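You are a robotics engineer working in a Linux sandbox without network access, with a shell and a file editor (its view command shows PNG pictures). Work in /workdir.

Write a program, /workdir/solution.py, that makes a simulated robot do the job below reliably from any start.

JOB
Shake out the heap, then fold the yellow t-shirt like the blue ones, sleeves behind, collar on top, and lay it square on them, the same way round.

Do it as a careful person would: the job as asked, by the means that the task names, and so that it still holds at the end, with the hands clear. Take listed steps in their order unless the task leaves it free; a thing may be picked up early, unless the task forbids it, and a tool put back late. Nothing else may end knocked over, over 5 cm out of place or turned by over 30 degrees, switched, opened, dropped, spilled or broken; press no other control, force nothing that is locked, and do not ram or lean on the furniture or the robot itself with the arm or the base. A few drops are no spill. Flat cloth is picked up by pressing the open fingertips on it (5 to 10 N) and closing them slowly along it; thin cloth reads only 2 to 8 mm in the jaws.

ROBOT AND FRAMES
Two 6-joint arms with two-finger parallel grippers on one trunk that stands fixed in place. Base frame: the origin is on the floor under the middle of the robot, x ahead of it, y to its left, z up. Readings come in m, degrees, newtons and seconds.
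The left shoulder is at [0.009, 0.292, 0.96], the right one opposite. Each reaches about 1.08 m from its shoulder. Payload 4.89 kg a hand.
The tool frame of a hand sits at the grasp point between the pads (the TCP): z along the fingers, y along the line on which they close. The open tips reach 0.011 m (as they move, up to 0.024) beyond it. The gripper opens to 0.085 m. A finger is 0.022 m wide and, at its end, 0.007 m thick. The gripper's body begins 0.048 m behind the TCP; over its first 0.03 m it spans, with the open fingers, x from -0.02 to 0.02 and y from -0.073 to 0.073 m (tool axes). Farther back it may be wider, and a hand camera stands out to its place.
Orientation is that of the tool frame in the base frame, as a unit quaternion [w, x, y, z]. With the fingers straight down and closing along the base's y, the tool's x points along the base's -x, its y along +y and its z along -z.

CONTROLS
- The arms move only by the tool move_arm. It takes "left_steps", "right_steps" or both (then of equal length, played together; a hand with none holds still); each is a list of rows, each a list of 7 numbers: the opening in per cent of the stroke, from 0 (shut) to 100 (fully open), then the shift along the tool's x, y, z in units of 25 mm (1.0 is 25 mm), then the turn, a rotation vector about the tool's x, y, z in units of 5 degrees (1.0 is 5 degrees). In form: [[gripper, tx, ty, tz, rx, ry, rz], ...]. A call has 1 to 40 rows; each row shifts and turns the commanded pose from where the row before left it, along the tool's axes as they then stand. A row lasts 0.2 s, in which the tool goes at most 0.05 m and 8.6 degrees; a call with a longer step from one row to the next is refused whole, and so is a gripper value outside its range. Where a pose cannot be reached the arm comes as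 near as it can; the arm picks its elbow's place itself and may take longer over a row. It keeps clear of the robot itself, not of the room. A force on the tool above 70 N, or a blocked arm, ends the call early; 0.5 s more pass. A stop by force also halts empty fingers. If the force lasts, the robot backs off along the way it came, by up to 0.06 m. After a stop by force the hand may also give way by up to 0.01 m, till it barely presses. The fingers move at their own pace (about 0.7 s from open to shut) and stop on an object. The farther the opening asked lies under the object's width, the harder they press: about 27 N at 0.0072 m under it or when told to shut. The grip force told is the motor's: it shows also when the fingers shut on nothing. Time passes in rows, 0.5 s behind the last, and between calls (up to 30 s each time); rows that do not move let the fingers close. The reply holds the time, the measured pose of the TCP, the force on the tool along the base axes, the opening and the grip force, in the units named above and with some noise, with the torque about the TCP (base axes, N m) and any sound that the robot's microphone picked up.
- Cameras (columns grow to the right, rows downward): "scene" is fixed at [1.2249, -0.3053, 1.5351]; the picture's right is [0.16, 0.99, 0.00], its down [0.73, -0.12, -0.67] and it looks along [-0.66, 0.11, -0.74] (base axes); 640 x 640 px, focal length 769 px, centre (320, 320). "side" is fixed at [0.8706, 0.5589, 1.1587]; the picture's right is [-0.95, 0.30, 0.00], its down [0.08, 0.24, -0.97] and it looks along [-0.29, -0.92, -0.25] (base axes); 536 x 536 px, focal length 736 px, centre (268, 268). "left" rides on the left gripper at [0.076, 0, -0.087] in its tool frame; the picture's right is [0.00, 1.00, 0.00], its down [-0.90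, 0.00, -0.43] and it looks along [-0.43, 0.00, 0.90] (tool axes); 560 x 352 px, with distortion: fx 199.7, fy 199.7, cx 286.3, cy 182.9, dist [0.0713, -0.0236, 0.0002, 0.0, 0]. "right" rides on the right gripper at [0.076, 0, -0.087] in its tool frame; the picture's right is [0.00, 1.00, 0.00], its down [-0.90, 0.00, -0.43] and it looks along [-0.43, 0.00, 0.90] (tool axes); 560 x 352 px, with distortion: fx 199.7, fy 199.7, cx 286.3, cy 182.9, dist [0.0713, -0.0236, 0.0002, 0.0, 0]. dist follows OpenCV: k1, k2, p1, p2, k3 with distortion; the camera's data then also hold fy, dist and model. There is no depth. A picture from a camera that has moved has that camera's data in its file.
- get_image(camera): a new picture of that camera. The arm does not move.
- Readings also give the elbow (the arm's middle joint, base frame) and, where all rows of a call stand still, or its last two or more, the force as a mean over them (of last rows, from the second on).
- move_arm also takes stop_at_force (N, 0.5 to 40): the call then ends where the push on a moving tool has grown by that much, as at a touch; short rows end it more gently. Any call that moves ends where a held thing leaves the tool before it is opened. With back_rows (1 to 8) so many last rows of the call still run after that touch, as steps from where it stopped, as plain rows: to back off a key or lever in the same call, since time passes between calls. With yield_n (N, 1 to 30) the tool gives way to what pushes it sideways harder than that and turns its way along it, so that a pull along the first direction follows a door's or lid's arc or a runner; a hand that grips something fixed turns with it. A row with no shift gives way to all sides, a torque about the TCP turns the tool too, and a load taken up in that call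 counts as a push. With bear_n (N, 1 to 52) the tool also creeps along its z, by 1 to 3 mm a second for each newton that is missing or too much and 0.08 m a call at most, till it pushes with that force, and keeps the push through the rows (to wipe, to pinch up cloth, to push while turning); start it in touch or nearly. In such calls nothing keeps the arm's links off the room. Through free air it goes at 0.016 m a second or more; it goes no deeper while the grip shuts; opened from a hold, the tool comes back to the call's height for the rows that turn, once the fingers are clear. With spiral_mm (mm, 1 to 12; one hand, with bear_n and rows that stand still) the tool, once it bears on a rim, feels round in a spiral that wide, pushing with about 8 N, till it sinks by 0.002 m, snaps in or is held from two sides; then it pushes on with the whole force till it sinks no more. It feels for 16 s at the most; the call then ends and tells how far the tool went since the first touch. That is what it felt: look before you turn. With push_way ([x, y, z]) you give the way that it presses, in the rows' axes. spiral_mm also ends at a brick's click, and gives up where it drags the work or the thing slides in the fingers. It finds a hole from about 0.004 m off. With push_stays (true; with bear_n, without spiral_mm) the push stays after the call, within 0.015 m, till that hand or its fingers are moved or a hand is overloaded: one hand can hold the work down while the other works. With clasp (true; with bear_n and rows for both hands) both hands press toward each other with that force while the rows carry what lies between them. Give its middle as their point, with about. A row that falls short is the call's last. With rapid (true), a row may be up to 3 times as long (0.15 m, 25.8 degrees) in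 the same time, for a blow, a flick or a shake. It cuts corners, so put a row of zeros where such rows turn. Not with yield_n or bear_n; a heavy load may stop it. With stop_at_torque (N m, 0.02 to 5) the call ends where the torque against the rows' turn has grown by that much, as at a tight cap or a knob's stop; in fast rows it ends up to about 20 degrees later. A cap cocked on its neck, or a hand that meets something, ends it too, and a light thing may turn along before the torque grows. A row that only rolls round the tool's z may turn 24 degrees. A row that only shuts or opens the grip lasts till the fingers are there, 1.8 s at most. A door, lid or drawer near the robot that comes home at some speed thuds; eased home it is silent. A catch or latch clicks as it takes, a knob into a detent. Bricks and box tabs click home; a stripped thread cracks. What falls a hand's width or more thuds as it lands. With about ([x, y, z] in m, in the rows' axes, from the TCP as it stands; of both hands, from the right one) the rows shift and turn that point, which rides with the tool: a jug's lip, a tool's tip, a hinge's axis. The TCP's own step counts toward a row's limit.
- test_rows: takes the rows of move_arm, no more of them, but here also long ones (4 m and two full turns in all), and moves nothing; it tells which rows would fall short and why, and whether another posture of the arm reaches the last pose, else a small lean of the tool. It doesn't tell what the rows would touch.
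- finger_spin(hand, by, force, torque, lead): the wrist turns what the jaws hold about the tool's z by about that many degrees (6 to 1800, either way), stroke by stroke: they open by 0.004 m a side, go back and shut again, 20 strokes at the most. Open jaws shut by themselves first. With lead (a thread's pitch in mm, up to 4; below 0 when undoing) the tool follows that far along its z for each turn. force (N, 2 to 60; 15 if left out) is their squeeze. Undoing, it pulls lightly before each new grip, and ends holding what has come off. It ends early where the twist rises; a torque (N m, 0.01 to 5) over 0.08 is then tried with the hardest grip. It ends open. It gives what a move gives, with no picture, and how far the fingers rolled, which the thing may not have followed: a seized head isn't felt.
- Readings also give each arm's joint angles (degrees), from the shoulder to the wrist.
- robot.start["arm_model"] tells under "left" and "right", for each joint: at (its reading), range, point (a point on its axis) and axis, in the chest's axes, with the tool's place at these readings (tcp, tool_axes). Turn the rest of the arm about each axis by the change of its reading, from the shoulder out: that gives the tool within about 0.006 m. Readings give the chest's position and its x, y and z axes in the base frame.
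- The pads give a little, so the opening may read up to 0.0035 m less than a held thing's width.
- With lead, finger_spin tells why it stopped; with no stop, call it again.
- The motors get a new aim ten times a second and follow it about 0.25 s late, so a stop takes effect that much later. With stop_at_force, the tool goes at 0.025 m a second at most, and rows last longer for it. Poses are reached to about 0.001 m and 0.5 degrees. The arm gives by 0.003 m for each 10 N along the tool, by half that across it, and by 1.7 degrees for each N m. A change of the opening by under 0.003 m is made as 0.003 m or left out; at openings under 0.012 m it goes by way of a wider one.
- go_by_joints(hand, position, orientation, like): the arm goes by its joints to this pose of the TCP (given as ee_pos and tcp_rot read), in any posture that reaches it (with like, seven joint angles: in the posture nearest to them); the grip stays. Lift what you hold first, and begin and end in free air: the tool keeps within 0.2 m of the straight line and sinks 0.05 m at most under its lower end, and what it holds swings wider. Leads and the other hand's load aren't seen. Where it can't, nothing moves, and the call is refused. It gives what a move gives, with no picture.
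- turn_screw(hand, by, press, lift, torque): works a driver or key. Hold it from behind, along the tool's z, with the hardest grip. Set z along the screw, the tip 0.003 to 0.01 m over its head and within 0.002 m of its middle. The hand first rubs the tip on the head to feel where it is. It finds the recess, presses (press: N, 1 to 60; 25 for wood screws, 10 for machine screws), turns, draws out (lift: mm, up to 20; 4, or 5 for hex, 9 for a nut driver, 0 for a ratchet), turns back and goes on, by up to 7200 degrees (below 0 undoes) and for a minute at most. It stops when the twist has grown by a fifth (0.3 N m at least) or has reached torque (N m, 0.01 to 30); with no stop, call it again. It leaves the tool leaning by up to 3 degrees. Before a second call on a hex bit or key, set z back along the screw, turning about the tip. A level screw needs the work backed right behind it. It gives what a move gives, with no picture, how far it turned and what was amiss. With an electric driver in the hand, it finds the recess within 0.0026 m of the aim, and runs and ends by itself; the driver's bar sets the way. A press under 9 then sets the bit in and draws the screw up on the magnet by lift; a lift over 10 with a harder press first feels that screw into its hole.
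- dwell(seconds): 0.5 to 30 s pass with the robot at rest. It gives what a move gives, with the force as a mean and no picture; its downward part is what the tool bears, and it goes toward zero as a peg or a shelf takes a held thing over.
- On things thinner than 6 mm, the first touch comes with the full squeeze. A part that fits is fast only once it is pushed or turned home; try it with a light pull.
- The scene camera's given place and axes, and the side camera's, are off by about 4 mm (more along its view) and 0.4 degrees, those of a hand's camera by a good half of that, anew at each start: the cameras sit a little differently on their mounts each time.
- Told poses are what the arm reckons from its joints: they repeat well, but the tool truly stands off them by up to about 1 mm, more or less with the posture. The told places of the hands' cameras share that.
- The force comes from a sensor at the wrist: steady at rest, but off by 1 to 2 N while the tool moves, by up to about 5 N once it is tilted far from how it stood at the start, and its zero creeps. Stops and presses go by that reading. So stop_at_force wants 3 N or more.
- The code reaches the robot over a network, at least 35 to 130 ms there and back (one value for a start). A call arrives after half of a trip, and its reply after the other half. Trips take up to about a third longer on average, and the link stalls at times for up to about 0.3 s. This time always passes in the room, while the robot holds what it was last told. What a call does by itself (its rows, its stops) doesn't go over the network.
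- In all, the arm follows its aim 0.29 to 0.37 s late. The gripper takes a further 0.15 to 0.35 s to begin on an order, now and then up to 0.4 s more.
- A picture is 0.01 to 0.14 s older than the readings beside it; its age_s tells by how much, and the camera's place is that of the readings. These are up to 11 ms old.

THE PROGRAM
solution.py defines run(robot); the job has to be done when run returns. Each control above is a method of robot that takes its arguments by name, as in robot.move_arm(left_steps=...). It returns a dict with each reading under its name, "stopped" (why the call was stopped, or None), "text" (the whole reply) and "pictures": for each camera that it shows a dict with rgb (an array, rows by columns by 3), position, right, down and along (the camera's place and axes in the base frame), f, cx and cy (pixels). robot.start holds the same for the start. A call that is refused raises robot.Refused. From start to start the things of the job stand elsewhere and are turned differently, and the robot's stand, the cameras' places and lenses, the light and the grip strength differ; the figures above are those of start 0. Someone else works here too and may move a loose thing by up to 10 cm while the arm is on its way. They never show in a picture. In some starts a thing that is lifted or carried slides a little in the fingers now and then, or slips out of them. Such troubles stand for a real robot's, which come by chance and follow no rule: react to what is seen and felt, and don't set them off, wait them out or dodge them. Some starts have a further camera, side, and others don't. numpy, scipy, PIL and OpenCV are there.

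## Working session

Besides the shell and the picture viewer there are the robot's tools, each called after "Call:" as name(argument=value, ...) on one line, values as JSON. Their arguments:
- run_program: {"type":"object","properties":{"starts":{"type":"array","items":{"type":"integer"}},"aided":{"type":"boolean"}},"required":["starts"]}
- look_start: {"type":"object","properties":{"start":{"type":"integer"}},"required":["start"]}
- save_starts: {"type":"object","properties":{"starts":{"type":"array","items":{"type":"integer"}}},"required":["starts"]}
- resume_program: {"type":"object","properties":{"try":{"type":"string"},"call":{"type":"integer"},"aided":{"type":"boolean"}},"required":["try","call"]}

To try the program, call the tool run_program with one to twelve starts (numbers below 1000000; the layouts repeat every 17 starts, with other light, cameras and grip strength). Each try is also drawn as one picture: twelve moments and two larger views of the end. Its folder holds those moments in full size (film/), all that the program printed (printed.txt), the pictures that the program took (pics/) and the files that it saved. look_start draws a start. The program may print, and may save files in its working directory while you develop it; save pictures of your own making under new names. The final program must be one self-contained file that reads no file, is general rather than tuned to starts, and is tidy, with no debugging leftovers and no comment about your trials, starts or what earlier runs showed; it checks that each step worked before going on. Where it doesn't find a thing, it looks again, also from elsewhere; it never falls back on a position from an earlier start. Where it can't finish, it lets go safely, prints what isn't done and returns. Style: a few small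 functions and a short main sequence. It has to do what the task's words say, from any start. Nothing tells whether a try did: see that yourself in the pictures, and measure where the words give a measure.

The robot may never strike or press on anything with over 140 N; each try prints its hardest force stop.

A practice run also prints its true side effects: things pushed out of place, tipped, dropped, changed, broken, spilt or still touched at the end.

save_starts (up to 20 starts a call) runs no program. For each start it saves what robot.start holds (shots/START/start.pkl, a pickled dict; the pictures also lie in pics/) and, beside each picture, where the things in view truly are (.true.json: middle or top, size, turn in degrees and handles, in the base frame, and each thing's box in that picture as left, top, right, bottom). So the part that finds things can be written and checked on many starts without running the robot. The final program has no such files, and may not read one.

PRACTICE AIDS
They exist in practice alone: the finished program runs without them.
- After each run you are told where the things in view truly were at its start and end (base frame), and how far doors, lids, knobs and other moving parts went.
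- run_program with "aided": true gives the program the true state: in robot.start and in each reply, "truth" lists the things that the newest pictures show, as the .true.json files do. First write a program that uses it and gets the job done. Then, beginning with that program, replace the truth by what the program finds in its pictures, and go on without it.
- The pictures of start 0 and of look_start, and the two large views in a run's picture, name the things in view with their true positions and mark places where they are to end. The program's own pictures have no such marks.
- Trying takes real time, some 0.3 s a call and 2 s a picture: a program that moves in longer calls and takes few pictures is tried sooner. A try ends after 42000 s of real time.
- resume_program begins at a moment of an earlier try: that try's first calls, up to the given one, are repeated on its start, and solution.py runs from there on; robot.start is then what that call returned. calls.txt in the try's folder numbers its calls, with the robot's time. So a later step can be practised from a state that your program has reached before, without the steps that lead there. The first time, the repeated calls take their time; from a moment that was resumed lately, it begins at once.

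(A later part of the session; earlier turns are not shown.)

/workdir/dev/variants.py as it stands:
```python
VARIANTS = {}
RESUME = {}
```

```bash
cd /workdir; ls dev; wc -l dev/*.py solution.py; cat dev/build.sh; cat dev/core.py
```

```text
build.sh
core.py
devlog.py
ends.py
evalheap.py
evalhem.py
evalpile.py
exp1.py
exp2.py
exp3.py
flaps.py
flats.py
job.py
kin.py
lib0.py
mock.py
mock2.py
mockall.py
old_core5.py
old_job1.py
old_job2.py
old_job3.py
old_job4.py
old_job5.py
old_skills1.py
old_skills3.py
old_skills4.py
old_skills5.py
old_vision4.py
old_vision5.py
raw.py
reach.py
reach2.py
sheet.py
skills.py
tops.py
util.py
variants.py
vision.py
   246 dev/core.py
    28 dev/devlog.py
    11 dev/ends.py
    19 dev/evalheap.py
    13 dev/evalhem.py
    18 dev/evalpile.py
    21 dev/exp1.py
    56 dev/exp2.py
    34 dev/exp3.py
    10 dev/flaps.py
    10 dev/flats.py
   286 dev/job.py
    28 dev/kin.py
   107 dev/lib0.py
    31 dev/mock.py
    73 dev/mock2.py
    12 dev/mockall.py
   239 dev/old_core5.py
   145 dev/old_job1.py
   188 dev/old_job2.py
   220 dev/old_job3.py
   244 dev/old_job4.py
   252 dev/old_job5.py
    91 dev/old_skills1.py
   106 dev/old_skills3.py
   134 dev/old_skills4.py
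   140 dev/old_skills5.py
   184 dev/old_vision4.py
   201 dev/old_vision5.py
    12 dev/raw.py
    17 dev/reach.py
    13 dev/reach2.py
    25 dev/sheet.py
   153 dev/skills.py
    26 dev/tops.py
    43 dev/util.py
     2 dev/variants.py
   216 dev/vision.py
   931 solution.py
  4585 total
cd /workdir/dev; cat core.py vision.py skills.py job.py devlog.py variants.py > ../solution.py
"""Shake out the yellow t-shirt, fold it like the blue ones and lay it on them."""
import cv2
import numpy as np
from scipy.spatial.transform import Rotation

HANDS = ("left", "right")
SHOULDER = {"left": np.array([0.06, 0.42, 0.96]), "right": np.array([0.06, -0.42, 0.96])}
PARK = {"left": (0.45, 0.80, 1.10), "right": (0.45, -0.35, 1.10)}
UP = np.array([0.0, 0.0, 1.0])
STROKE = 0.085          # widest opening of the jaws
TIP = 0.024             # from the TCP to the ends of the shut fingers
TABLE = 0.739           # height of the table top
HAND_BALLS = np.array([(0, 0, -0.19, 0.048), (0, 0, -0.145, 0.047), (0, 0, -0.1, 0.042), (0, 0.038, -0.055, 0.024),
                       (0, -0.038, -0.055, 0.024), (0, 0, -0.02, 0.018), (0.081, 0, -0.098, 0.026)])
ROOM = np.full((28, 28), 0.02)      # gaps needed between the balls of the two arms; 2 are shoulder, 7 upper arm, the last 7 hand
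ROOM[:9, :-7] = ROOM[:-7, :9] = 0.014
ROOM[:2, -7:] = ROOM[-7:, :2] = 0.04
LEANS = np.array([(a, b) for a in range(-60, 61, 6) for b in range(-60, 61, 6) if np.hypot(a, b) <= 60], float)


class Trouble(Exception):
    """A step did not work out."""


class Missed(Trouble):
    """The cloth was not caught, or not kept; it is worth another look and another try."""


# ---------------------------------------------------------------- geometry

def unit(v):
    return v / np.maximum(np.linalg.norm(v, axis=-1, keepdims=True), 1e-9)


def heading(v):
    return np.degrees(np.arctan2(v[1], v[0]))


def toward(degrees):
    return np.stack([np.cos(np.radians(degrees)), np.sin(np.radians(degrees))], -1)


def left_of(v):
    return np.array([-v[1], v[0]])


def wrap(degrees, period=360.0):
    return (degrees + period / 2) % period - period / 2


def above(xy, height):
    return np.array([xy[0], xy[1], TABLE + height])


def tool_axes(yaw, lean):
    """Fingers down, turned by yaw, with their tips swung by lean (degrees toward x and y)."""
    yaw, lean = np.atleast_1d(yaw), np.atleast_2d(lean)
    turn = Rotation.from_rotvec(yaw[:, None] * UP, degrees=True)
    swing = Rotation.from_rotvec(np.c_[lean[:, 1], -lean[:, 0], 0 * lean[:, 0]], degrees=True)
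    return (swing * turn).as_matrix() @ np.diag([-1.0, 1.0, -1.0])


def yaw_and_lean(axes):
    z = axes[:, 2]
    lean = unit(z[:2]) * np.degrees(np.arccos(np.clip(-z[2], -1, 1)))
    return heading(-(tool_axes(0.0, lean)[0] @ np.diag([-1.0, 1.0, -1.0])).T @ axes[:, 0]), lean


# ---------------------------------------------------------------- arms

def arm_shape(hand, tip, yaw, lean):
    """Balls (x, y, z, radius) that enclose the arm in each given posture, and how far each is from the arm's limits."""
    axes = tool_axes(yaw, lean)
    side, base, z = (1 if hand == "left" else -1), SHOULDER[hand], axes[:, :, 2]
    tcp = tip - TIP * z
    wrist = tcp - 0.242 * z
    radius = np.linalg.norm((wrist - base)[:, :2], axis=1)
    swing = heading((wrist - base).T) + side * np.degrees(np.arcsin(np.minimum(1, 0.134 / radius)))
    inward = side * np.cross(np.c_[toward(swing), 0 * swing], UP)
    ahead = unit(side * np.cross(inward, z))
    knuckle = wrist - 0.1 * ahead
    fore = knuckle - 0.134 * inward
    span = np.linalg.norm(fore - base, axis=1, keepdims=True)
    way = (fore - base) / span
    along = np.minimum((span ** 2 + 0.425 ** 2 - 0.392 ** 2) / (2 * span), 0.425)
    elbow = base + along * way + np.sqrt(0.425 ** 2 - along ** 2) * side * np.cross(inward, way)
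    links = [(base + 0.07 * inward, base + 0.15 * inward, 2, 0.065), (base + 0.138 * inward, elbow + 0.138 * inward, 7, 0.06),
             (elbow, fore, 6, 0.05), (fore, knuckle, 3, 0.05), (1.4 * knuckle - 0.4 * wrist, wrist, 3, 0.05)]
    balls = [np.c_[a + t * (b - a), 0 * swing + size] for a, b, count, size in links for t in np.linspace(0, 1, count)]
    balls += [np.c_[tcp + axes @ ball[:3], 0 * swing + ball[3]] for ball in HAND_BALLS]
    roll = heading([-(axes[:, :, k] * ahead).sum(1) for k in (0, 1)])
    roll = yaw - swing + wrap(roll - yaw + swing)
    return np.stack(balls, 1), np.minimum.reduce([0.811 - span[:, 0], radius - 0.28, (170 - np.abs(roll)) / 500])


def clearance(balls, blocks):
    """How far the balls stay from the table and from blocks (middle, direction, half sizes, top)."""
    gap = balls[..., 2] - TABLE
    for middle, along, half, top in blocks.values():
        outside = np.maximum(np.abs((balls[..., :2] - middle) @ np.c_[along, left_of(along)]) - half, 0)
        gap = np.minimum(gap, np.hypot(np.linalg.norm(outside, axis=-1), np.maximum(balls[..., 2] - top, 0)))
    return (gap - balls[..., 3]).min(-1) - 0.004


def best_postures(options, blocks):
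    """The cheapest pair of postures that the arms reach clear of each other, and by how much even that one misses.

    options[hand] holds arrays of equal length under at, yaw, lean and cost."""
    balls, miss = {}, {}
    for hand, option in options.items():
        balls[hand], slack = arm_shape(hand, option["at"], option["yaw"], option["lean"])
        miss[hand] = np.maximum(0, -np.minimum(slack, clearance(balls[hand], blocks)))
    misses = miss["left"][:, None] + miss["right"]
    costs = options["left"]["cost"][:, None] + options["right"]["cost"] + 1e8 * misses
    best = (np.inf,)
    for chunk in np.split(np.argsort(costs, axis=None)[:4000], [1, 30, 200, 600, 1200, 2000, 3000]):
        if len(chunk) == 0 or costs.flat[chunk[0]] >= best[0]:
            break
        i, j = np.unravel_index(chunk, costs.shape)
        a, b = balls["left"][i][:, :, None], balls["right"][j][:, None]
        overlap = np.maximum(0, ROOM + a[..., 3] + b[..., 3] - np.linalg.norm(a[..., :3] - b[..., :3], axis=-1)).max((1, 2))
        best = min(best, *zip(costs[i, j] + 1e8 * overlap, misses[i, j] + overlap, i, j))
    return {h: {key: options[h][key][k] for key in ("at", "yaw", "lean")} for h, k in zip(HANDS, best[2:])}, best[1]


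def lean_options(pose, others=LEANS[:0]):
    leans = np.vstack([pose["lean"], others])
    count = len(leans)
    return dict(at=np.tile(pose["at"], (count, 1)), yaw=np.full(count, pose["yaw"]), lean=leans, cost=((leans - pose["lean"]) ** 2).sum(1))


def with_reachable_leans(poses, free, blocks):
    """The poses, with the hands named in free leaned as little off their wish as reach and clearance allow."""
    for others in (LEANS[:0], LEANS):
        found, miss = best_postures({h: lean_options(poses[h], others if h in free else LEANS[:0]) for h in HANDS}, blocks)
        if not miss:
            break
    if miss: log("   infeasible", round(miss, 4), {h: np.round(poses[h]["at"], 3) for h in HANDS})  # DEV
    if miss > 0.012:
        raise Trouble("the arms have no room for this move")
    return {hand: dict(poses[hand], lean=found[hand]["lean"]) for hand in HANDS}


def blend(a, b, t):
    return {h: {key: a[h][key] + t * (b[h][key] - a[h][key]) for key in a[h]} for h in HANDS}


def tcp_pose(pose):
    axes = tool_axes(pose["yaw"], pose["lean"])[0]
    return pose["at"] - TIP * axes[:, 2], axes


def row_between(a, b):
    (p, r), (q, s) = tcp_pose(a), tcp_pose(b)
    turn = Rotation.from_matrix(r.T @ s).as_rotvec(degrees=True)
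    return [float(v) for v in (np.clip(100 * b["grip"] / STROKE, 0, 100), *(r.T @ (q - p) / 0.025), *(turn / 5))]


def rows_needed(a, b, step, turn):
    rows = np.array([row_between(a[h], b[h]) for h in HANDS])
    most = max(np.linalg.norm(rows[:, 1:4], axis=1).max() * 0.025 / step, np.linalg.norm(rows[:, 4:], axis=1).max() * 5 / turn)
    return max(1, int(np.ceil(most)))


class Arms:
    """Both arms. A pose holds at (the fingertips' place), yaw, lean and grip (the opening)."""

    def __init__(self, robot):
        self.robot, self.reply = robot, robot.start
        self.blocks = {}                # what stands on the table, by name
        self.picked = {}                # the pose in which each hand last took cloth
        self.doubted = np.zeros(2)      # where the shirt lay when it last seemed to have been moved
        self.pose = {h: dict(self.measured(h), grip=min(STROKE, robot.start[h + "_width"])) for h in HANDS}

    def measured(self, hand):
        axes = Rotation.from_quat(np.roll(self.reply[hand + "_tcp_rot"], -1)).as_matrix()
        yaw, lean = yaw_and_lean(axes)
        return dict(at=self.reply[hand + "_ee_pos"] + TIP * axes[:, 2], yaw=yaw, lean=lean)

    def at(self, hand):
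        return self.pose[hand]["at"].copy()

    def force(self, hand):
        return np.array(self.reply[hand + "_ft_force"])

    def holds(self, hand):
        return self.pose[hand]["grip"] == 0 and self.reply[hand + "_width"] > 0.0008

    def choose(self, options):
        """The best of the options for the hands named there; the other hand counts as parked."""
        parked = {h: lean_options(dict(at=PARK[h], yaw=0.0, lean=np.zeros(2))) for h in HANDS}
        for hand, option in options.items():
            outward = heading((option["at"] - SHOULDER[hand]).T) + (10 if hand == "left" else -10)
            option["yaw"] = outward + wrap(option["yaw"] - outward)
        return best_postures({**parked, **options}, self.blocks)

    def plan(self, stops, scale):
        """The poses of both hands after each row."""
        path = [self.pose]
        for stop in stops:
            start, free = path[-1], [h for h in HANDS if h in stop and not stop.get("rigid")]
            goal = {h: dict(start[h], **{k: np.array(v, float) for k, v in stop.get(h, {}).items()}) for h in HANDS}
            goal = with_reachable_leans(goal, free, self.blocks)
            if not stop.get("ramp"):
                start = {h: dict(start[h], grip=goal[h]["grip"]) for h in HANDS}
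            count = max(stop.get("rows", 1), rows_needed(start, goal, scale * stop.get("step", 0.046), scale * 7.8))
            for k in range(1, count + 1):
                last, pose = path[-1], with_reachable_leans(blend(start, goal, k / count), free, self.blocks)
                parts = rows_needed(last, pose, scale * 0.049, scale * 8.4)
                path += [blend(last, pose, i / parts) for i in range(1, parts + 1)]
        return path

    def move(self, *stops, **options):
        """Go through the stops: each gives what changes for each hand, and perhaps rows, step, ramp or rigid."""
        path = self.plan(stops, 3 if options.get("rapid") else 1)
        hands = [h for h in HANDS if any(h in stop for stop in stops)]
        shut = [h for h in hands if self.pose[h]["grip"] == path[-1][h]["grip"] == 0]
        holding = shut if all(map(self.holds, shut)) else []
        most = 6 if "stop_at_force" in options else 12 if any(map(self.holds, HANDS)) else 40
        size = int(np.ceil((len(path) - 1) / np.ceil((len(path) - 1) / most)))
        for first in range(0, len(path) - 1, size):
            part = path[first:first + size + 1]
            rows = {h + "_steps": [row_between(a[h], b[h]) for a, b in zip(part, part[1:])] for h in hands}
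            self.reply = self.robot.move_arm(**rows, **options)
            self.pose, astray = dict(part[-1]), False
            for hand in hands:
                wanted, seen = self.pose[hand], self.measured(hand)
                miss = np.linalg.norm(seen["at"] - wanted["at"])
                if miss > 0.002 or "bear_n" in options:
                    self.pose[hand] = dict(wanted, at=seen["at"] - 0.0003 * self.force(hand) * ("bear_n" in options))
                if abs(wrap(seen["yaw"] - wanted["yaw"])) + np.linalg.norm(seen["lean"] - wanted["lean"]) > 2:
                    self.pose[hand] = dict(self.pose[hand], yaw=wanted["yaw"] + wrap(seen["yaw"] - wanted["yaw"]), lean=seen["lean"])
                astray |= miss > 0.025
            log_move(self, len(part) - 1, hands)  # DEV
            if not all(map(self.holds, holding)):
                raise Missed("the cloth slipped out of the fingers")
            if "stop_at_force" in options and self.reply["stopped"]:
                return
            if astray or self.reply["stopped"]:
                raise Trouble(self.reply["stopped"] or "an arm fell short of its goal")

    def picture(self, camera):
        reply = self.robot.get_image(camera=camera)
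        log_picture(reply, camera)  # DEV
        return dict(reply["pictures"][camera], opening=self.reply.get(camera + "_width", STROKE))
```

```bash
cd /workdir; cat dev/vision.py
```

```text
# ---------------------------------------------------------------- seeing

PILE_HEIGHT = 0.042
CELL = 0.002
CORNER = np.array([0.1, -0.7])
GRID = CORNER + CELL * np.moveaxis(np.mgrid[:500, :1050], 0, -1).astype(np.float32)


def cell_of(xy):
    index = np.rint((np.asarray(xy) - CORNER) / CELL).astype(int)
    return np.clip(index[..., 0], 0, GRID.shape[0] - 1), np.clip(index[..., 1], 0, GRID.shape[1] - 1)


def disc(radius):
    size = 2 * int(round(radius / CELL)) + 1
    return cv2.getStructuringElement(cv2.MORPH_ELLIPSE, (size, size))


def morph(mask, operation, radius):
    return cv2.morphologyEx(mask.astype(np.uint8), operation, disc(radius)) > 0


def from_above(picture, height):
    """The picture laid on the grid at that height over the table, and where the view is not hidden by the own fingers."""
    offset = np.dstack([GRID, np.full(GRID.shape[:2], TABLE + height)]) - picture["position"]
    x, y, z = (offset @ picture[axis] for axis in ("right", "down", "along"))
    x, y = x / np.maximum(z, 0.01), y / np.maximum(z, 0.01)
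    r2 = np.minimum(x * x + y * y, 3.0)
    k1, k2, p1, p2, k3 = picture.get("dist", np.zeros(5))
    gain = 1 + r2 * (k1 + r2 * (k2 + r2 * k3))
    u = picture["f"] * (x * gain + 2 * p1 * x * y + p2 * (r2 + 2 * x * x)) + picture["cx"]
    v = picture.get("fy", picture["f"]) * (y * gain + p1 * (r2 + 2 * y * y) + 2 * p2 * x * y) + picture["cy"]
    rows, columns = picture["rgb"].shape[:2]
    seen = (z > 0.01) & (u > 1) & (u < columns - 2) & (v > 1) & (v < rows - 2)
    if "dist" in picture:
        finger = picture.get("opening", STROKE) / 0.27
        seen &= (y < 0.11) | ((np.abs(x) < finger - 0.02) & (y < 0.65)) | ((np.abs(x) > finger + 0.24) & (y < 0.28))
    rgb = cv2.remap(picture["rgb"], u.astype(np.float32), v.astype(np.float32), cv2.INTER_LINEAR)
    return rgb.astype(np.float32), seen


def colours(rgb):
    """Masks of the yellow, red, green and blue cells."""
    r, g, b = np.moveaxis(rgb, -1, 0)
    top = rgb.max(-1) + 12
    return dict(yellow=((np.minimum(r, g) - b) / top > 0.2) & (r > 0.97 * g) & (g > 0.55 * r),
                red=((r - g) / top > 0.36) & ((r - b) / top > 0.4),
                green=((g - r) / top > 0.15) & ((g - b) / top > 0.2),
                blue=((b - r) / top > 0.38) & (g > r))


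def pieces(mask, least):
    """The connected parts of at least that area, filled, the largest first."""
    contours, _ = cv2.findContours(mask.astype(np.uint8), cv2.RETR_EXTERNAL, cv2.CHAIN_APPROX_NONE)
    contours = sorted((c for c in contours if cv2.contourArea(c) * CELL ** 2 > least), key=cv2.contourArea, reverse=True)
    return [cv2.drawContours(np.zeros(mask.shape, np.uint8), [c], 0, 1, -1) > 0 for c in contours]


def shirt_in(picture, height):
    """The cells that the shirt covers in this picture, those of its print, and the cells that the picture shows."""
    rgb, seen = from_above(picture, height)
    colour = {name: mask & seen for name, mask in colours(rgb).items()}
    cloth = morph(colour["yellow"] | colour["red"] | colour["green"], cv2.MORPH_CLOSE, 0.004)
    shirt = np.zeros_like(seen)
    for piece in pieces(cloth, 0.0005):
        if colour["yellow"][piece].mean() > 0.6 and colour["green"][piece].mean() < V.get("green", 0.16):
            shirt |= piece
    return shirt, shirt & colour["red"], seen


def agreed(masks, seens):
    """The cells that are set in every picture that shows them. High parts, which shift from view to view, drop out."""
    return np.any(masks, 0) & np.all([mask | ~seen for mask, seen in zip(masks, seens)], 0)


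def footprint(pictures, height=0.003):
    """The shirt: the cells it covers, whether its print shows and whether it is all in view. None if there is no shirt."""
    shirts, prints, seens = zip(*(shirt_in(picture, height) for picture in pictures))
    found = pieces(agreed(shirts, seens), 0.008)
    if not found:
        return None
    return dict(mask=found[0], middle=GRID[found[0]].mean(0), printed=(np.any(prints, 0) & found[0]).sum() * CELL ** 2 > 0.0003,
                whole=np.any(seens, 0)[morph(found[0], cv2.MORPH_DILATE, 0.004)].all(), height=height)


def has_moved(shirt, picture, place):
    """Whether cloth that lay near place is gone from this picture, or a flat shirt has spread beyond its outline."""
    mask, _, seen = shirt_in(picture, shirt["height"])
    changed = morph(shirt["mask"], cv2.MORPH_ERODE, 0.014) & ~mask
    if not shirt.get("heaped"):
        changed |= mask & ~morph(shirt["mask"], cv2.MORPH_DILATE, 0.024)
    near = np.linalg.norm(GRID - place, axis=-1) < (0.1 if shirt.get("heaped") else 0.06)
    log("   changed", (changed & near & seen).sum() * CELL ** 2, "seen", (near & seen).sum() / near.sum())  # DEV
    return (changed & near & morph(seen, cv2.MORPH_ERODE, 0.004)).sum() * CELL ** 2 > V.get("moved", 0.0008)


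def outline(mask):
    """Points one cell apart round the mask, counter-clockwise."""
    contour = max(cv2.findContours(mask.astype(np.uint8), cv2.RETR_EXTERNAL, cv2.CHAIN_APPROX_NONE)[0], key=len)
    points = CORNER + CELL * contour[:, 0, ::-1]
    if np.sum(points[:, 0] * np.roll(points[:, 1], -1) - points[:, 1] * np.roll(points[:, 0], -1)) < 0:
        points = points[::-1]
    points = sum(np.roll(points, k, 0) for k in (-1, 0, 1)) / 3
    run = np.r_[0, np.cumsum(np.linalg.norm(np.diff(points, axis=0), axis=1))]
    marks = np.arange(0, run[-1], CELL)
    return np.c_[np.interp(marks, run, points[:, 0]), np.interp(marks, run, points[:, 1])]


def corners_of(mask):
    """The outline's outer corners: place, direction into the cloth, and likeness (0 to 1) to a sewn right angle."""
    points = outline(mask)
    def edge(near, far):
        return unit(np.roll(points, -far, 0) - np.roll(points, -near, 0))
    def turning(near, far):
        return wrap(heading(edge(near, far).T) - heading(edge(-far, -near).T))
    wide, close = turning(3, 15), turning(1, 6)
    sharp = turning(0, 8)
    found = []
    for k in np.flatnonzero((sharp > 40) & np.all([sharp >= np.roll(sharp, s) for s in range(-8, 9)], 0)):
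        likeness = np.exp(-((wide[k] - 90) / 30) ** 2 - ((close[k] - 75) / 45) ** 2)
        found.append(dict(at=points[k], inward=unit(edge(3, 15)[k] - edge(-15, -3)[k]), likeness=likeness))
    return found


def cover(mask, origin, along, u, v):
    """The share of a rectangle (ranges u along the direction and v to its left) that the mask covers."""
    a, b = np.meshgrid(np.arange(*u, 0.004), np.arange(*v, 0.004))
    return mask[cell_of(origin + a[..., None] * along + b[..., None] * left_of(along))].mean()


def extent(mask, origin, way, band=0.011):
    """How far the mask reaches from origin along way, within band of that line."""
    cells = GRID[mask] - origin
    return np.max(cells[np.abs(cells @ left_of(way)) < band] @ way, initial=0) + CELL / 2


def middle_line(mask, origin, along, marks):
    """The line midway between the side edges at these distances from origin: its start, its direction, and the widths."""
    left, right = (np.array([extent(mask, origin + u * along, side * left_of(along)) for u in marks]) for side in (1, -1))
    slope, offset = np.polyfit(marks, (left - right) / 2, 1)
    return origin + offset * left_of(along), unit(along + slope * left_of(along)), left + right


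def far_edge(mask):
    """The longest straight edge that faces away from the robot: its middle, and the direction from it into the cloth."""
    points, ways = outline(mask), toward(np.arange(125, 236))
    depth = points @ ways.T - (points @ ways.T).min(0)
    best = np.argmax(np.maximum(0, 0.02 - depth).sum(0))
    return points[depth[:, best] < 0.015].mean(0), ways[best]


def find_hem(mask):
    """The hem's middle and corners, the direction toward the collar and half the width, if the hem lies out straight."""
    middle, along = far_edge(mask)
    middle, _, widths = middle_line(mask, middle, along, (0.04, 0.06, 0.08))
    if np.abs(widths - 0.315).max() > 0.04 or cover(mask, middle, along, (0.015, 0.08), (-0.12, 0.12)) < 0.95:
        return None
    points = outline(mask)
    points = points[(points - middle) @ along < 0.06]
    corners = [points[np.argmax(points @ (side * left_of(along) - along))] for side in (-1, 1)]
    return dict(middle=middle, corners=corners, along=along, half=widths.mean() / 2)


def side_edge(mask, out, marks):
    """Where the side edge that faces out, fitted at these distances from the hem, meets the hem; and its direction."""
    middle, along = far_edge(mask)
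    out = np.sign(out @ left_of(along)) * left_of(along)
    slope, offset = np.polyfit(marks, [extent(mask, middle + u * along, out) for u in marks], 1)
    return middle + offset * out, unit(along + slope * out)


def rectangle_of(mask):
    """Middle, direction of the long side, length and width of the smallest rectangle round the mask."""
    middle, size, angle = cv2.minAreaRect(outline(mask).astype(np.float32))
    return np.array(middle), toward(angle if size[0] > size[1] else angle + 90), max(size) + CELL, min(size) + CELL


def box_of(mask, along):
    """Middle, length and width of the box round the mask that lies along this direction."""
    axes = np.c_[along, left_of(along)]
    low, high = np.percentile(GRID[mask] @ axes, [0.3, 99.7], axis=0)
    return dict(middle=axes @ (low + high) / 2, along=along, length=high[0] - low[0] + CELL, width=high[1] - low[1] + CELL)


def band_of(mask, way):
    """The box of a shirt with folded sides, which lies roughly along way; its side edges give the direction."""
    marks = np.linspace(-0.32, 0.32, 9) * box_of(mask, way)["length"]
    _, along, widths = middle_line(mask, GRID[mask].mean(0), way, marks)
    return dict(box_of(mask, along), widths=widths)


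def pile_in(pictures):
    """The pile's middle, direction toward its collar, length and width; None unless the pictures show all of it."""
    views, seens = zip(*(from_above(picture, PILE_HEIGHT) for picture in pictures))
    blue, seen = agreed([colours(rgb)["blue"] & seen for rgb, seen in zip(views, seens)], seens), np.any(seens, 0)
    for piece in pieces(morph(blue, cv2.MORPH_OPEN, 0.004), 0.025):
        middle, along, length, width = rectangle_of(piece)
        if length < 0.3 and piece.sum() * CELL ** 2 > 0.8 * length * width and seen[morph(piece, cv2.MORPH_DILATE, 0.004)].all():
            lines = np.hypot(*np.gradient(cv2.GaussianBlur(views[0].mean(-1), (0, 0), 1.2)))
            ends = [cover(lines, middle, s * along, (length / 2 - 0.07, length / 2 - 0.03), (-0.05, 0.05)) for s in (1, -1)]
            return dict(middle=middle, along=along if ends[0] > ends[1] else -along, length=length, width=width, outline=outline(piece)[::5])
    return None



def bluest(pictures, otherwise):
    """The middle of the largest blue patch in the pictures."""
    views = [from_above(picture, PILE_HEIGHT) for picture in pictures]
    blue = pieces(np.any([colours(rgb)["blue"] & seen for rgb, seen in views], 0), 0.008)
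    return GRID[blue[0]].mean(0) if blue else otherwise


def beside(pile, point):
    """How far the point lies outside the pile's outline."""
    return -cv2.pointPolygonTest(pile["outline"].astype(np.float32), tuple(map(float, point)), True)
```

```bash
cd /workdir; cat dev/skills.py; cat dev/devlog.py
```

```text
# ---------------------------------------------------------------- what the hands do

UPRIGHT = dict(lean=(0, 0))


def view_options(hand, eye, target):
    """Postures that put the hand's camera at or near eye, with target in the free part of its picture."""
    options = []
    for short in (0.0, 0.04, 0.08, 0.14):
        place = eye + short * unit((SHOULDER[hand] - eye) * [1, 1, 0])
        aim = unit(target - place)
        for yaw in range(-180, 180, 30):
            lean = unit(aim[:2]) * np.degrees(np.arccos(-aim[2])) - 7 * toward(yaw)
            tip = place - tool_axes(yaw, lean)[0] @ [0.076, 0, -0.087 - TIP]
            options.append((tip, yaw, lean, abs(yaw) + 5000 * short))
    return dict(zip(("at", "yaw", "lean", "cost"), map(np.array, zip(*options))))


def look(arms, target, **eyes):
    """Pictures of a place on the table from the given eyes, one for each hand named; the other hand parks."""
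    poses, _ = arms.choose({hand: view_options(hand, eye, above(target, 0)) for hand, eye in eyes.items()})
    arms.move({hand: dict(pose, grip=STROKE) for hand, pose in poses.items()})
    return [arms.picture(hand) for hand in eyes]


def edge_spot(edge, inward, bite=0.026, height=0.002, play=0, tilt=0):
    """One finger is to stand still on the cloth, bite inside its edge; the other, lower by the tilt, sweeps the edge up to it."""
    return dict(at=edge + (bite - 0.002) * inward, way=inward, slide=bite / 2, play=play, tilt=tilt, height=height, opening=bite + 0.004)


def pinch_options(spot):
    """Postures from which the jaws shut on the spot as they slide along its way, give or take its play."""
    options = []
    for turn in np.arange(-spot["play"], spot["play"] + 1, 10):
        way = toward(heading(spot["way"]) + turn)
        start = above(spot["at"] - spot["slide"] * way, spot["height"])
        for yaw in heading(way) + np.array([-90, 90]):
            for lean in range(-45, 46, 5):
                swing = lean * toward(yaw)
                edge = np.append(np.sign(lean) * 0.009 * np.cos(np.radians(lean)) * toward(yaw), 0.0095 * abs(np.sin(np.radians(lean))))
                cost = (swing ** 2).sum() + 0.2 * turn ** 2 + (5 * abs(wrap(yaw - spot["yaw"])) if "yaw" in spot else 0.2 * abs(wrap(yaw)))
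                options.append((start + edge, wrap(yaw), swing + spot["tilt"] * way, cost))
    return dict(zip(("at", "yaw", "lean", "cost"), map(np.array, zip(*options))))


def hover(arms, spots, height):
    """Bring the open fingers over the spots; gives the poses in which they will touch."""
    poses, miss = arms.choose({hand: pinch_options(spot) for hand, spot in spots.items()})
    if miss > 0.006:
        raise Trouble("the cloth lies out of reach")
    over = {hand: dict(poses[hand], at=poses[hand]["at"] + height * UP, grip=spot["opening"]) for hand, spot in spots.items()}
    idle = {hand: poses[hand] for hand in HANDS if hand not in spots and np.linalg.norm(arms.at(hand) - PARK[hand]) > 0.01}
    arms.move({**over, **idle})
    return {hand: poses[hand] for hand in spots}


def pinch(arms, shirt, spots):
    """See that the shirt still lies as it lay, press the open fingertips on the spots and shut them slowly along it."""
    poses = hover(arms, spots, 0.14 if shirt.get("heaped") else 0.08)
    seen_again = np.linalg.norm(shirt["middle"] - arms.doubted) < 0.005
    if not seen_again and any([has_moved(shirt, arms.picture(hand), spot["at"]) for hand, spot in spots.items()]):
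        arms.doubted = shirt["middle"]
        raise Missed("the shirt has been moved")
    arms.move({h: dict(p, at=p["at"] + 0.018 * UP) for h, p in poses.items()},
              dict({h: dict(at=p["at"] + 0.001 * UP) for h, p in poses.items()}, rows=2, rigid=True))
    lines = {h: toward(pose["yaw"] + 90) for h, pose in poses.items()}
    slides = {h: np.append(np.copysign(spots[h]["slide"], line @ spots[h]["way"]) * line, 0) for h, line in lines.items()}
    arms.move(dict({h: {} for h in poses}, rows=2, rigid=True),
              dict({h: dict(at=arms.at(h) + slides[h], grip=0.0) for h in poses}, rows=4, ramp=True, rigid=True), bear_n=V.get("press", 6))
    arms.picked.update(poses)
    if not all(arms.holds(hand) for hand in poses):
        release(arms, list(poses), opening=0.04)
        raise Missed("the fingers shut on nothing")


def release(arms, hands, way=(0, 0), wipe=0.025, opening=0.018):
    """Open the fingers, stroke on along way so that the rear one lays the edge flat, and rise."""
    way = np.append(way, 0)
    arms.move(dict({h: dict(at=arms.at(h) + opening / 2 * way, grip=opening) for h in hands}, rows=3),
              dict({h: dict(at=arms.at(h) + (opening / 2 + wipe) * way) for h in hands}, rows=2),
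              dict({h: dict(at=arms.at(h) + (opening / 2 + wipe) * way + 0.06 * UP) for h in hands}, rows=2))


def let_go(arms):
    """Put what is still held back where it was taken, open the fingers and raise them clear of the cloth."""
    shut = [h for h in HANDS if arms.pose[h]["grip"] == 0 and h in arms.picked]
    heights = {h: max(0.1, arms.at(h)[2] - TABLE) for h in HANDS}
    raised = {h: dict(at=above(arms.at(h), heights[h])) for h in HANDS}
    back = [{h: dict(arms.picked[h], at=above(arms.picked[h]["at"], height or heights[h])) for h in shut} for height in (None, 0.015)]
    for step in (lambda: arms.move(raised, *back), lambda: shut and release(arms, shut, opening=0.04)):
        try:
            step()
        except (Trouble, arms.robot.Refused):
            pass


def turn_over(arms, shirt, edge, target, way, height):
    """Take the cloth by this point of its edge with the left hand and turn it over along way, onto the target."""
    pinch(arms, shirt, dict(left=edge_spot(edge, way)))
    start, lean = arms.at("left"), arms.pose["left"]["lean"]
    travel = above(target - 0.03 * way, height) - start
    arc = [(t, travel * (1 - np.cos(np.pi * t)) / 2 + 0.4 * np.linalg.norm(travel) * np.sin(np.pi * t) * UP) for t in np.arange(1, 7) / 6]
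    arms.move(*(dict(left=dict(at=start + shift, lean=(1 - t) * lean), step=0.035) for t, shift in arc))
    release(arms, ["left"], way)


def shifted(arms, shift, rise, **rest):
    """A stop for both hands, upright, this far from where they are."""
    return dict({h: dict(at=arms.at(h) + np.append(shift, rise), **UPRIGHT) for h in HANDS}, **rest)


def abreast(x, y, height, span, **rest):
    return {hand: dict(rest, at=above((x, y + side * span / 2), height)) for hand, side in zip(HANDS, (1, -1))}


def span_of(arms):
    return np.linalg.norm(arms.at("left") - arms.at("right"))


def stretch(arms, most):
    """Draw the hands apart till the cloth between them is just taut, or to this span."""
    x, y, z = (arms.at("left") + arms.at("right")) / 2
    while span_of(arms) < most - 0.01:
        arms.move(dict(abreast(x, y, z - TABLE, most), step=0.01), stop_at_force=3)
        if arms.reply["stopped"] and arms.force("right")[1] - arms.force("left")[1] > 4:
            return span_of(arms) - 0.015
    return most


def between(arms):
    return (arms.at("left") + arms.at("right"))[:2] / 2


def farthest(arms, y, yaws, lean):
    """How far ahead both hands get, abreast as they are and just over the table, leaning by that much at most."""
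    for x in np.arange(0.8, 0.5, -0.01):
        goal = abreast(x, y, 0.01, span_of(arms), lean=np.zeros(2))
        if not best_postures({h: lean_options(dict(goal[h], yaw=yaws[h]), LEANS[np.hypot(*LEANS.T) < lean]) for h in HANDS}, arms.blocks)[1]:
            break
    return x


def retried(step, arms, *arguments):
    """Do a step that begins with a look; after a miss, do it again."""
    for tries_left in (2, 1, 0):
        try:
            return step(arms, *arguments)
        except Missed as missed:
            log("missed", missed)  # DEV
            if not tries_left:
                raise
            let_go(arms)

# ---------------------------------------------------------------- DEV
import time as _time, json as _json
V = {}
_T0 = _time.time()
_LOG = []
def log(*a):
    _LOG.append(" ".join(str(x) for x in a))
    if V.get("echo"): print(_LOG[-1])
    else: open("log.txt", "w").write("\n".join(_LOG) + "\n")
def log_move(arms, n, hands):
    r = arms.reply
    extra = [l for l in r["text"].split("\n") if ("short" in l or "sound" in l or "heard" in l or "left the" in l)]
    log(f"[{_time.time()-_T0:5.0f}s {r['clock']:6.1f}] {n:2d}r", *(f"{h[0]}:{np.round(arms.measured(h)['at'],3).tolist()} y{arms.pose[h]['yaw']:.0f} l{np.round(arms.pose[h]['lean']).astype(int).tolist()} w{1000*r[h+'_width']:.1f} F{r[h+'_ft_force']}" for h in hands), r["stopped"] or "", *extra)
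def log_picture(r, cam):
    for t in r.get("truth", []):
        if "yellow" in t["name"]: log("   truth", cam, {k: v for k, v in t.items() if k not in ("name", "box", "corners")}); break
    else: log("   pic", cam)
def setup(robot):
    np.set_printoptions(precision=3, suppress=True)
    th = {}
    for t in robot.start.get("truth", []): th.setdefault(t["name"], t["centre"][:2])
    key = [v for k in ("small yellow t-shirt", "folded blue t-shirt") for v in th.get(k, (0, 0))]
    s = min(SIGN, key=lambda k: np.linalg.norm(np.array(SIGN[k]) - key)) if th else -1
    c = robot.start['clock']
    V.update(VARIANTS.get(s, {}) if c < 1 else RESUME[min(RESUME, key=lambda k: abs(k - c))])
    log("layout", s, V, key, SIGN.get(s))
SIGN = {0: [0.868, -0.247, 0.585, -0.151], 1: [0.815, 0.093, 0.577, 0.184], 2: [0.677, -0.077, 0.432, 0.054], 3: [0.758, -0.036, 0.497, 0.073], 4: [0.762, -0.004, 0.469, -0.022], 5: [0.799, 0.076, 0.503, 0.166], 6: [0.821, 0.125, 0.511, 0.086], 7: [0.693, -0.268, 0.383, -0.181], 8: [0.743, 0.08, 0.526, 0.113], 9: [0.676, -0.035, 0.381, 0.062], 10: [0.816, -0.246, 0.478, -0.235], 11: [0.779, 0.046, 0.499, -0.011], 12: [0.717, 0.096, 0.518, 0.242], 13: [0.762, 0.063, 0.444, -0.026], 14: [0.742, 0.004, 0.469, 0.05], 15: [0.859, -0.206, 0.5, -0.195], 16: [0.824, 0.18, 0.56, 0.264]}
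```

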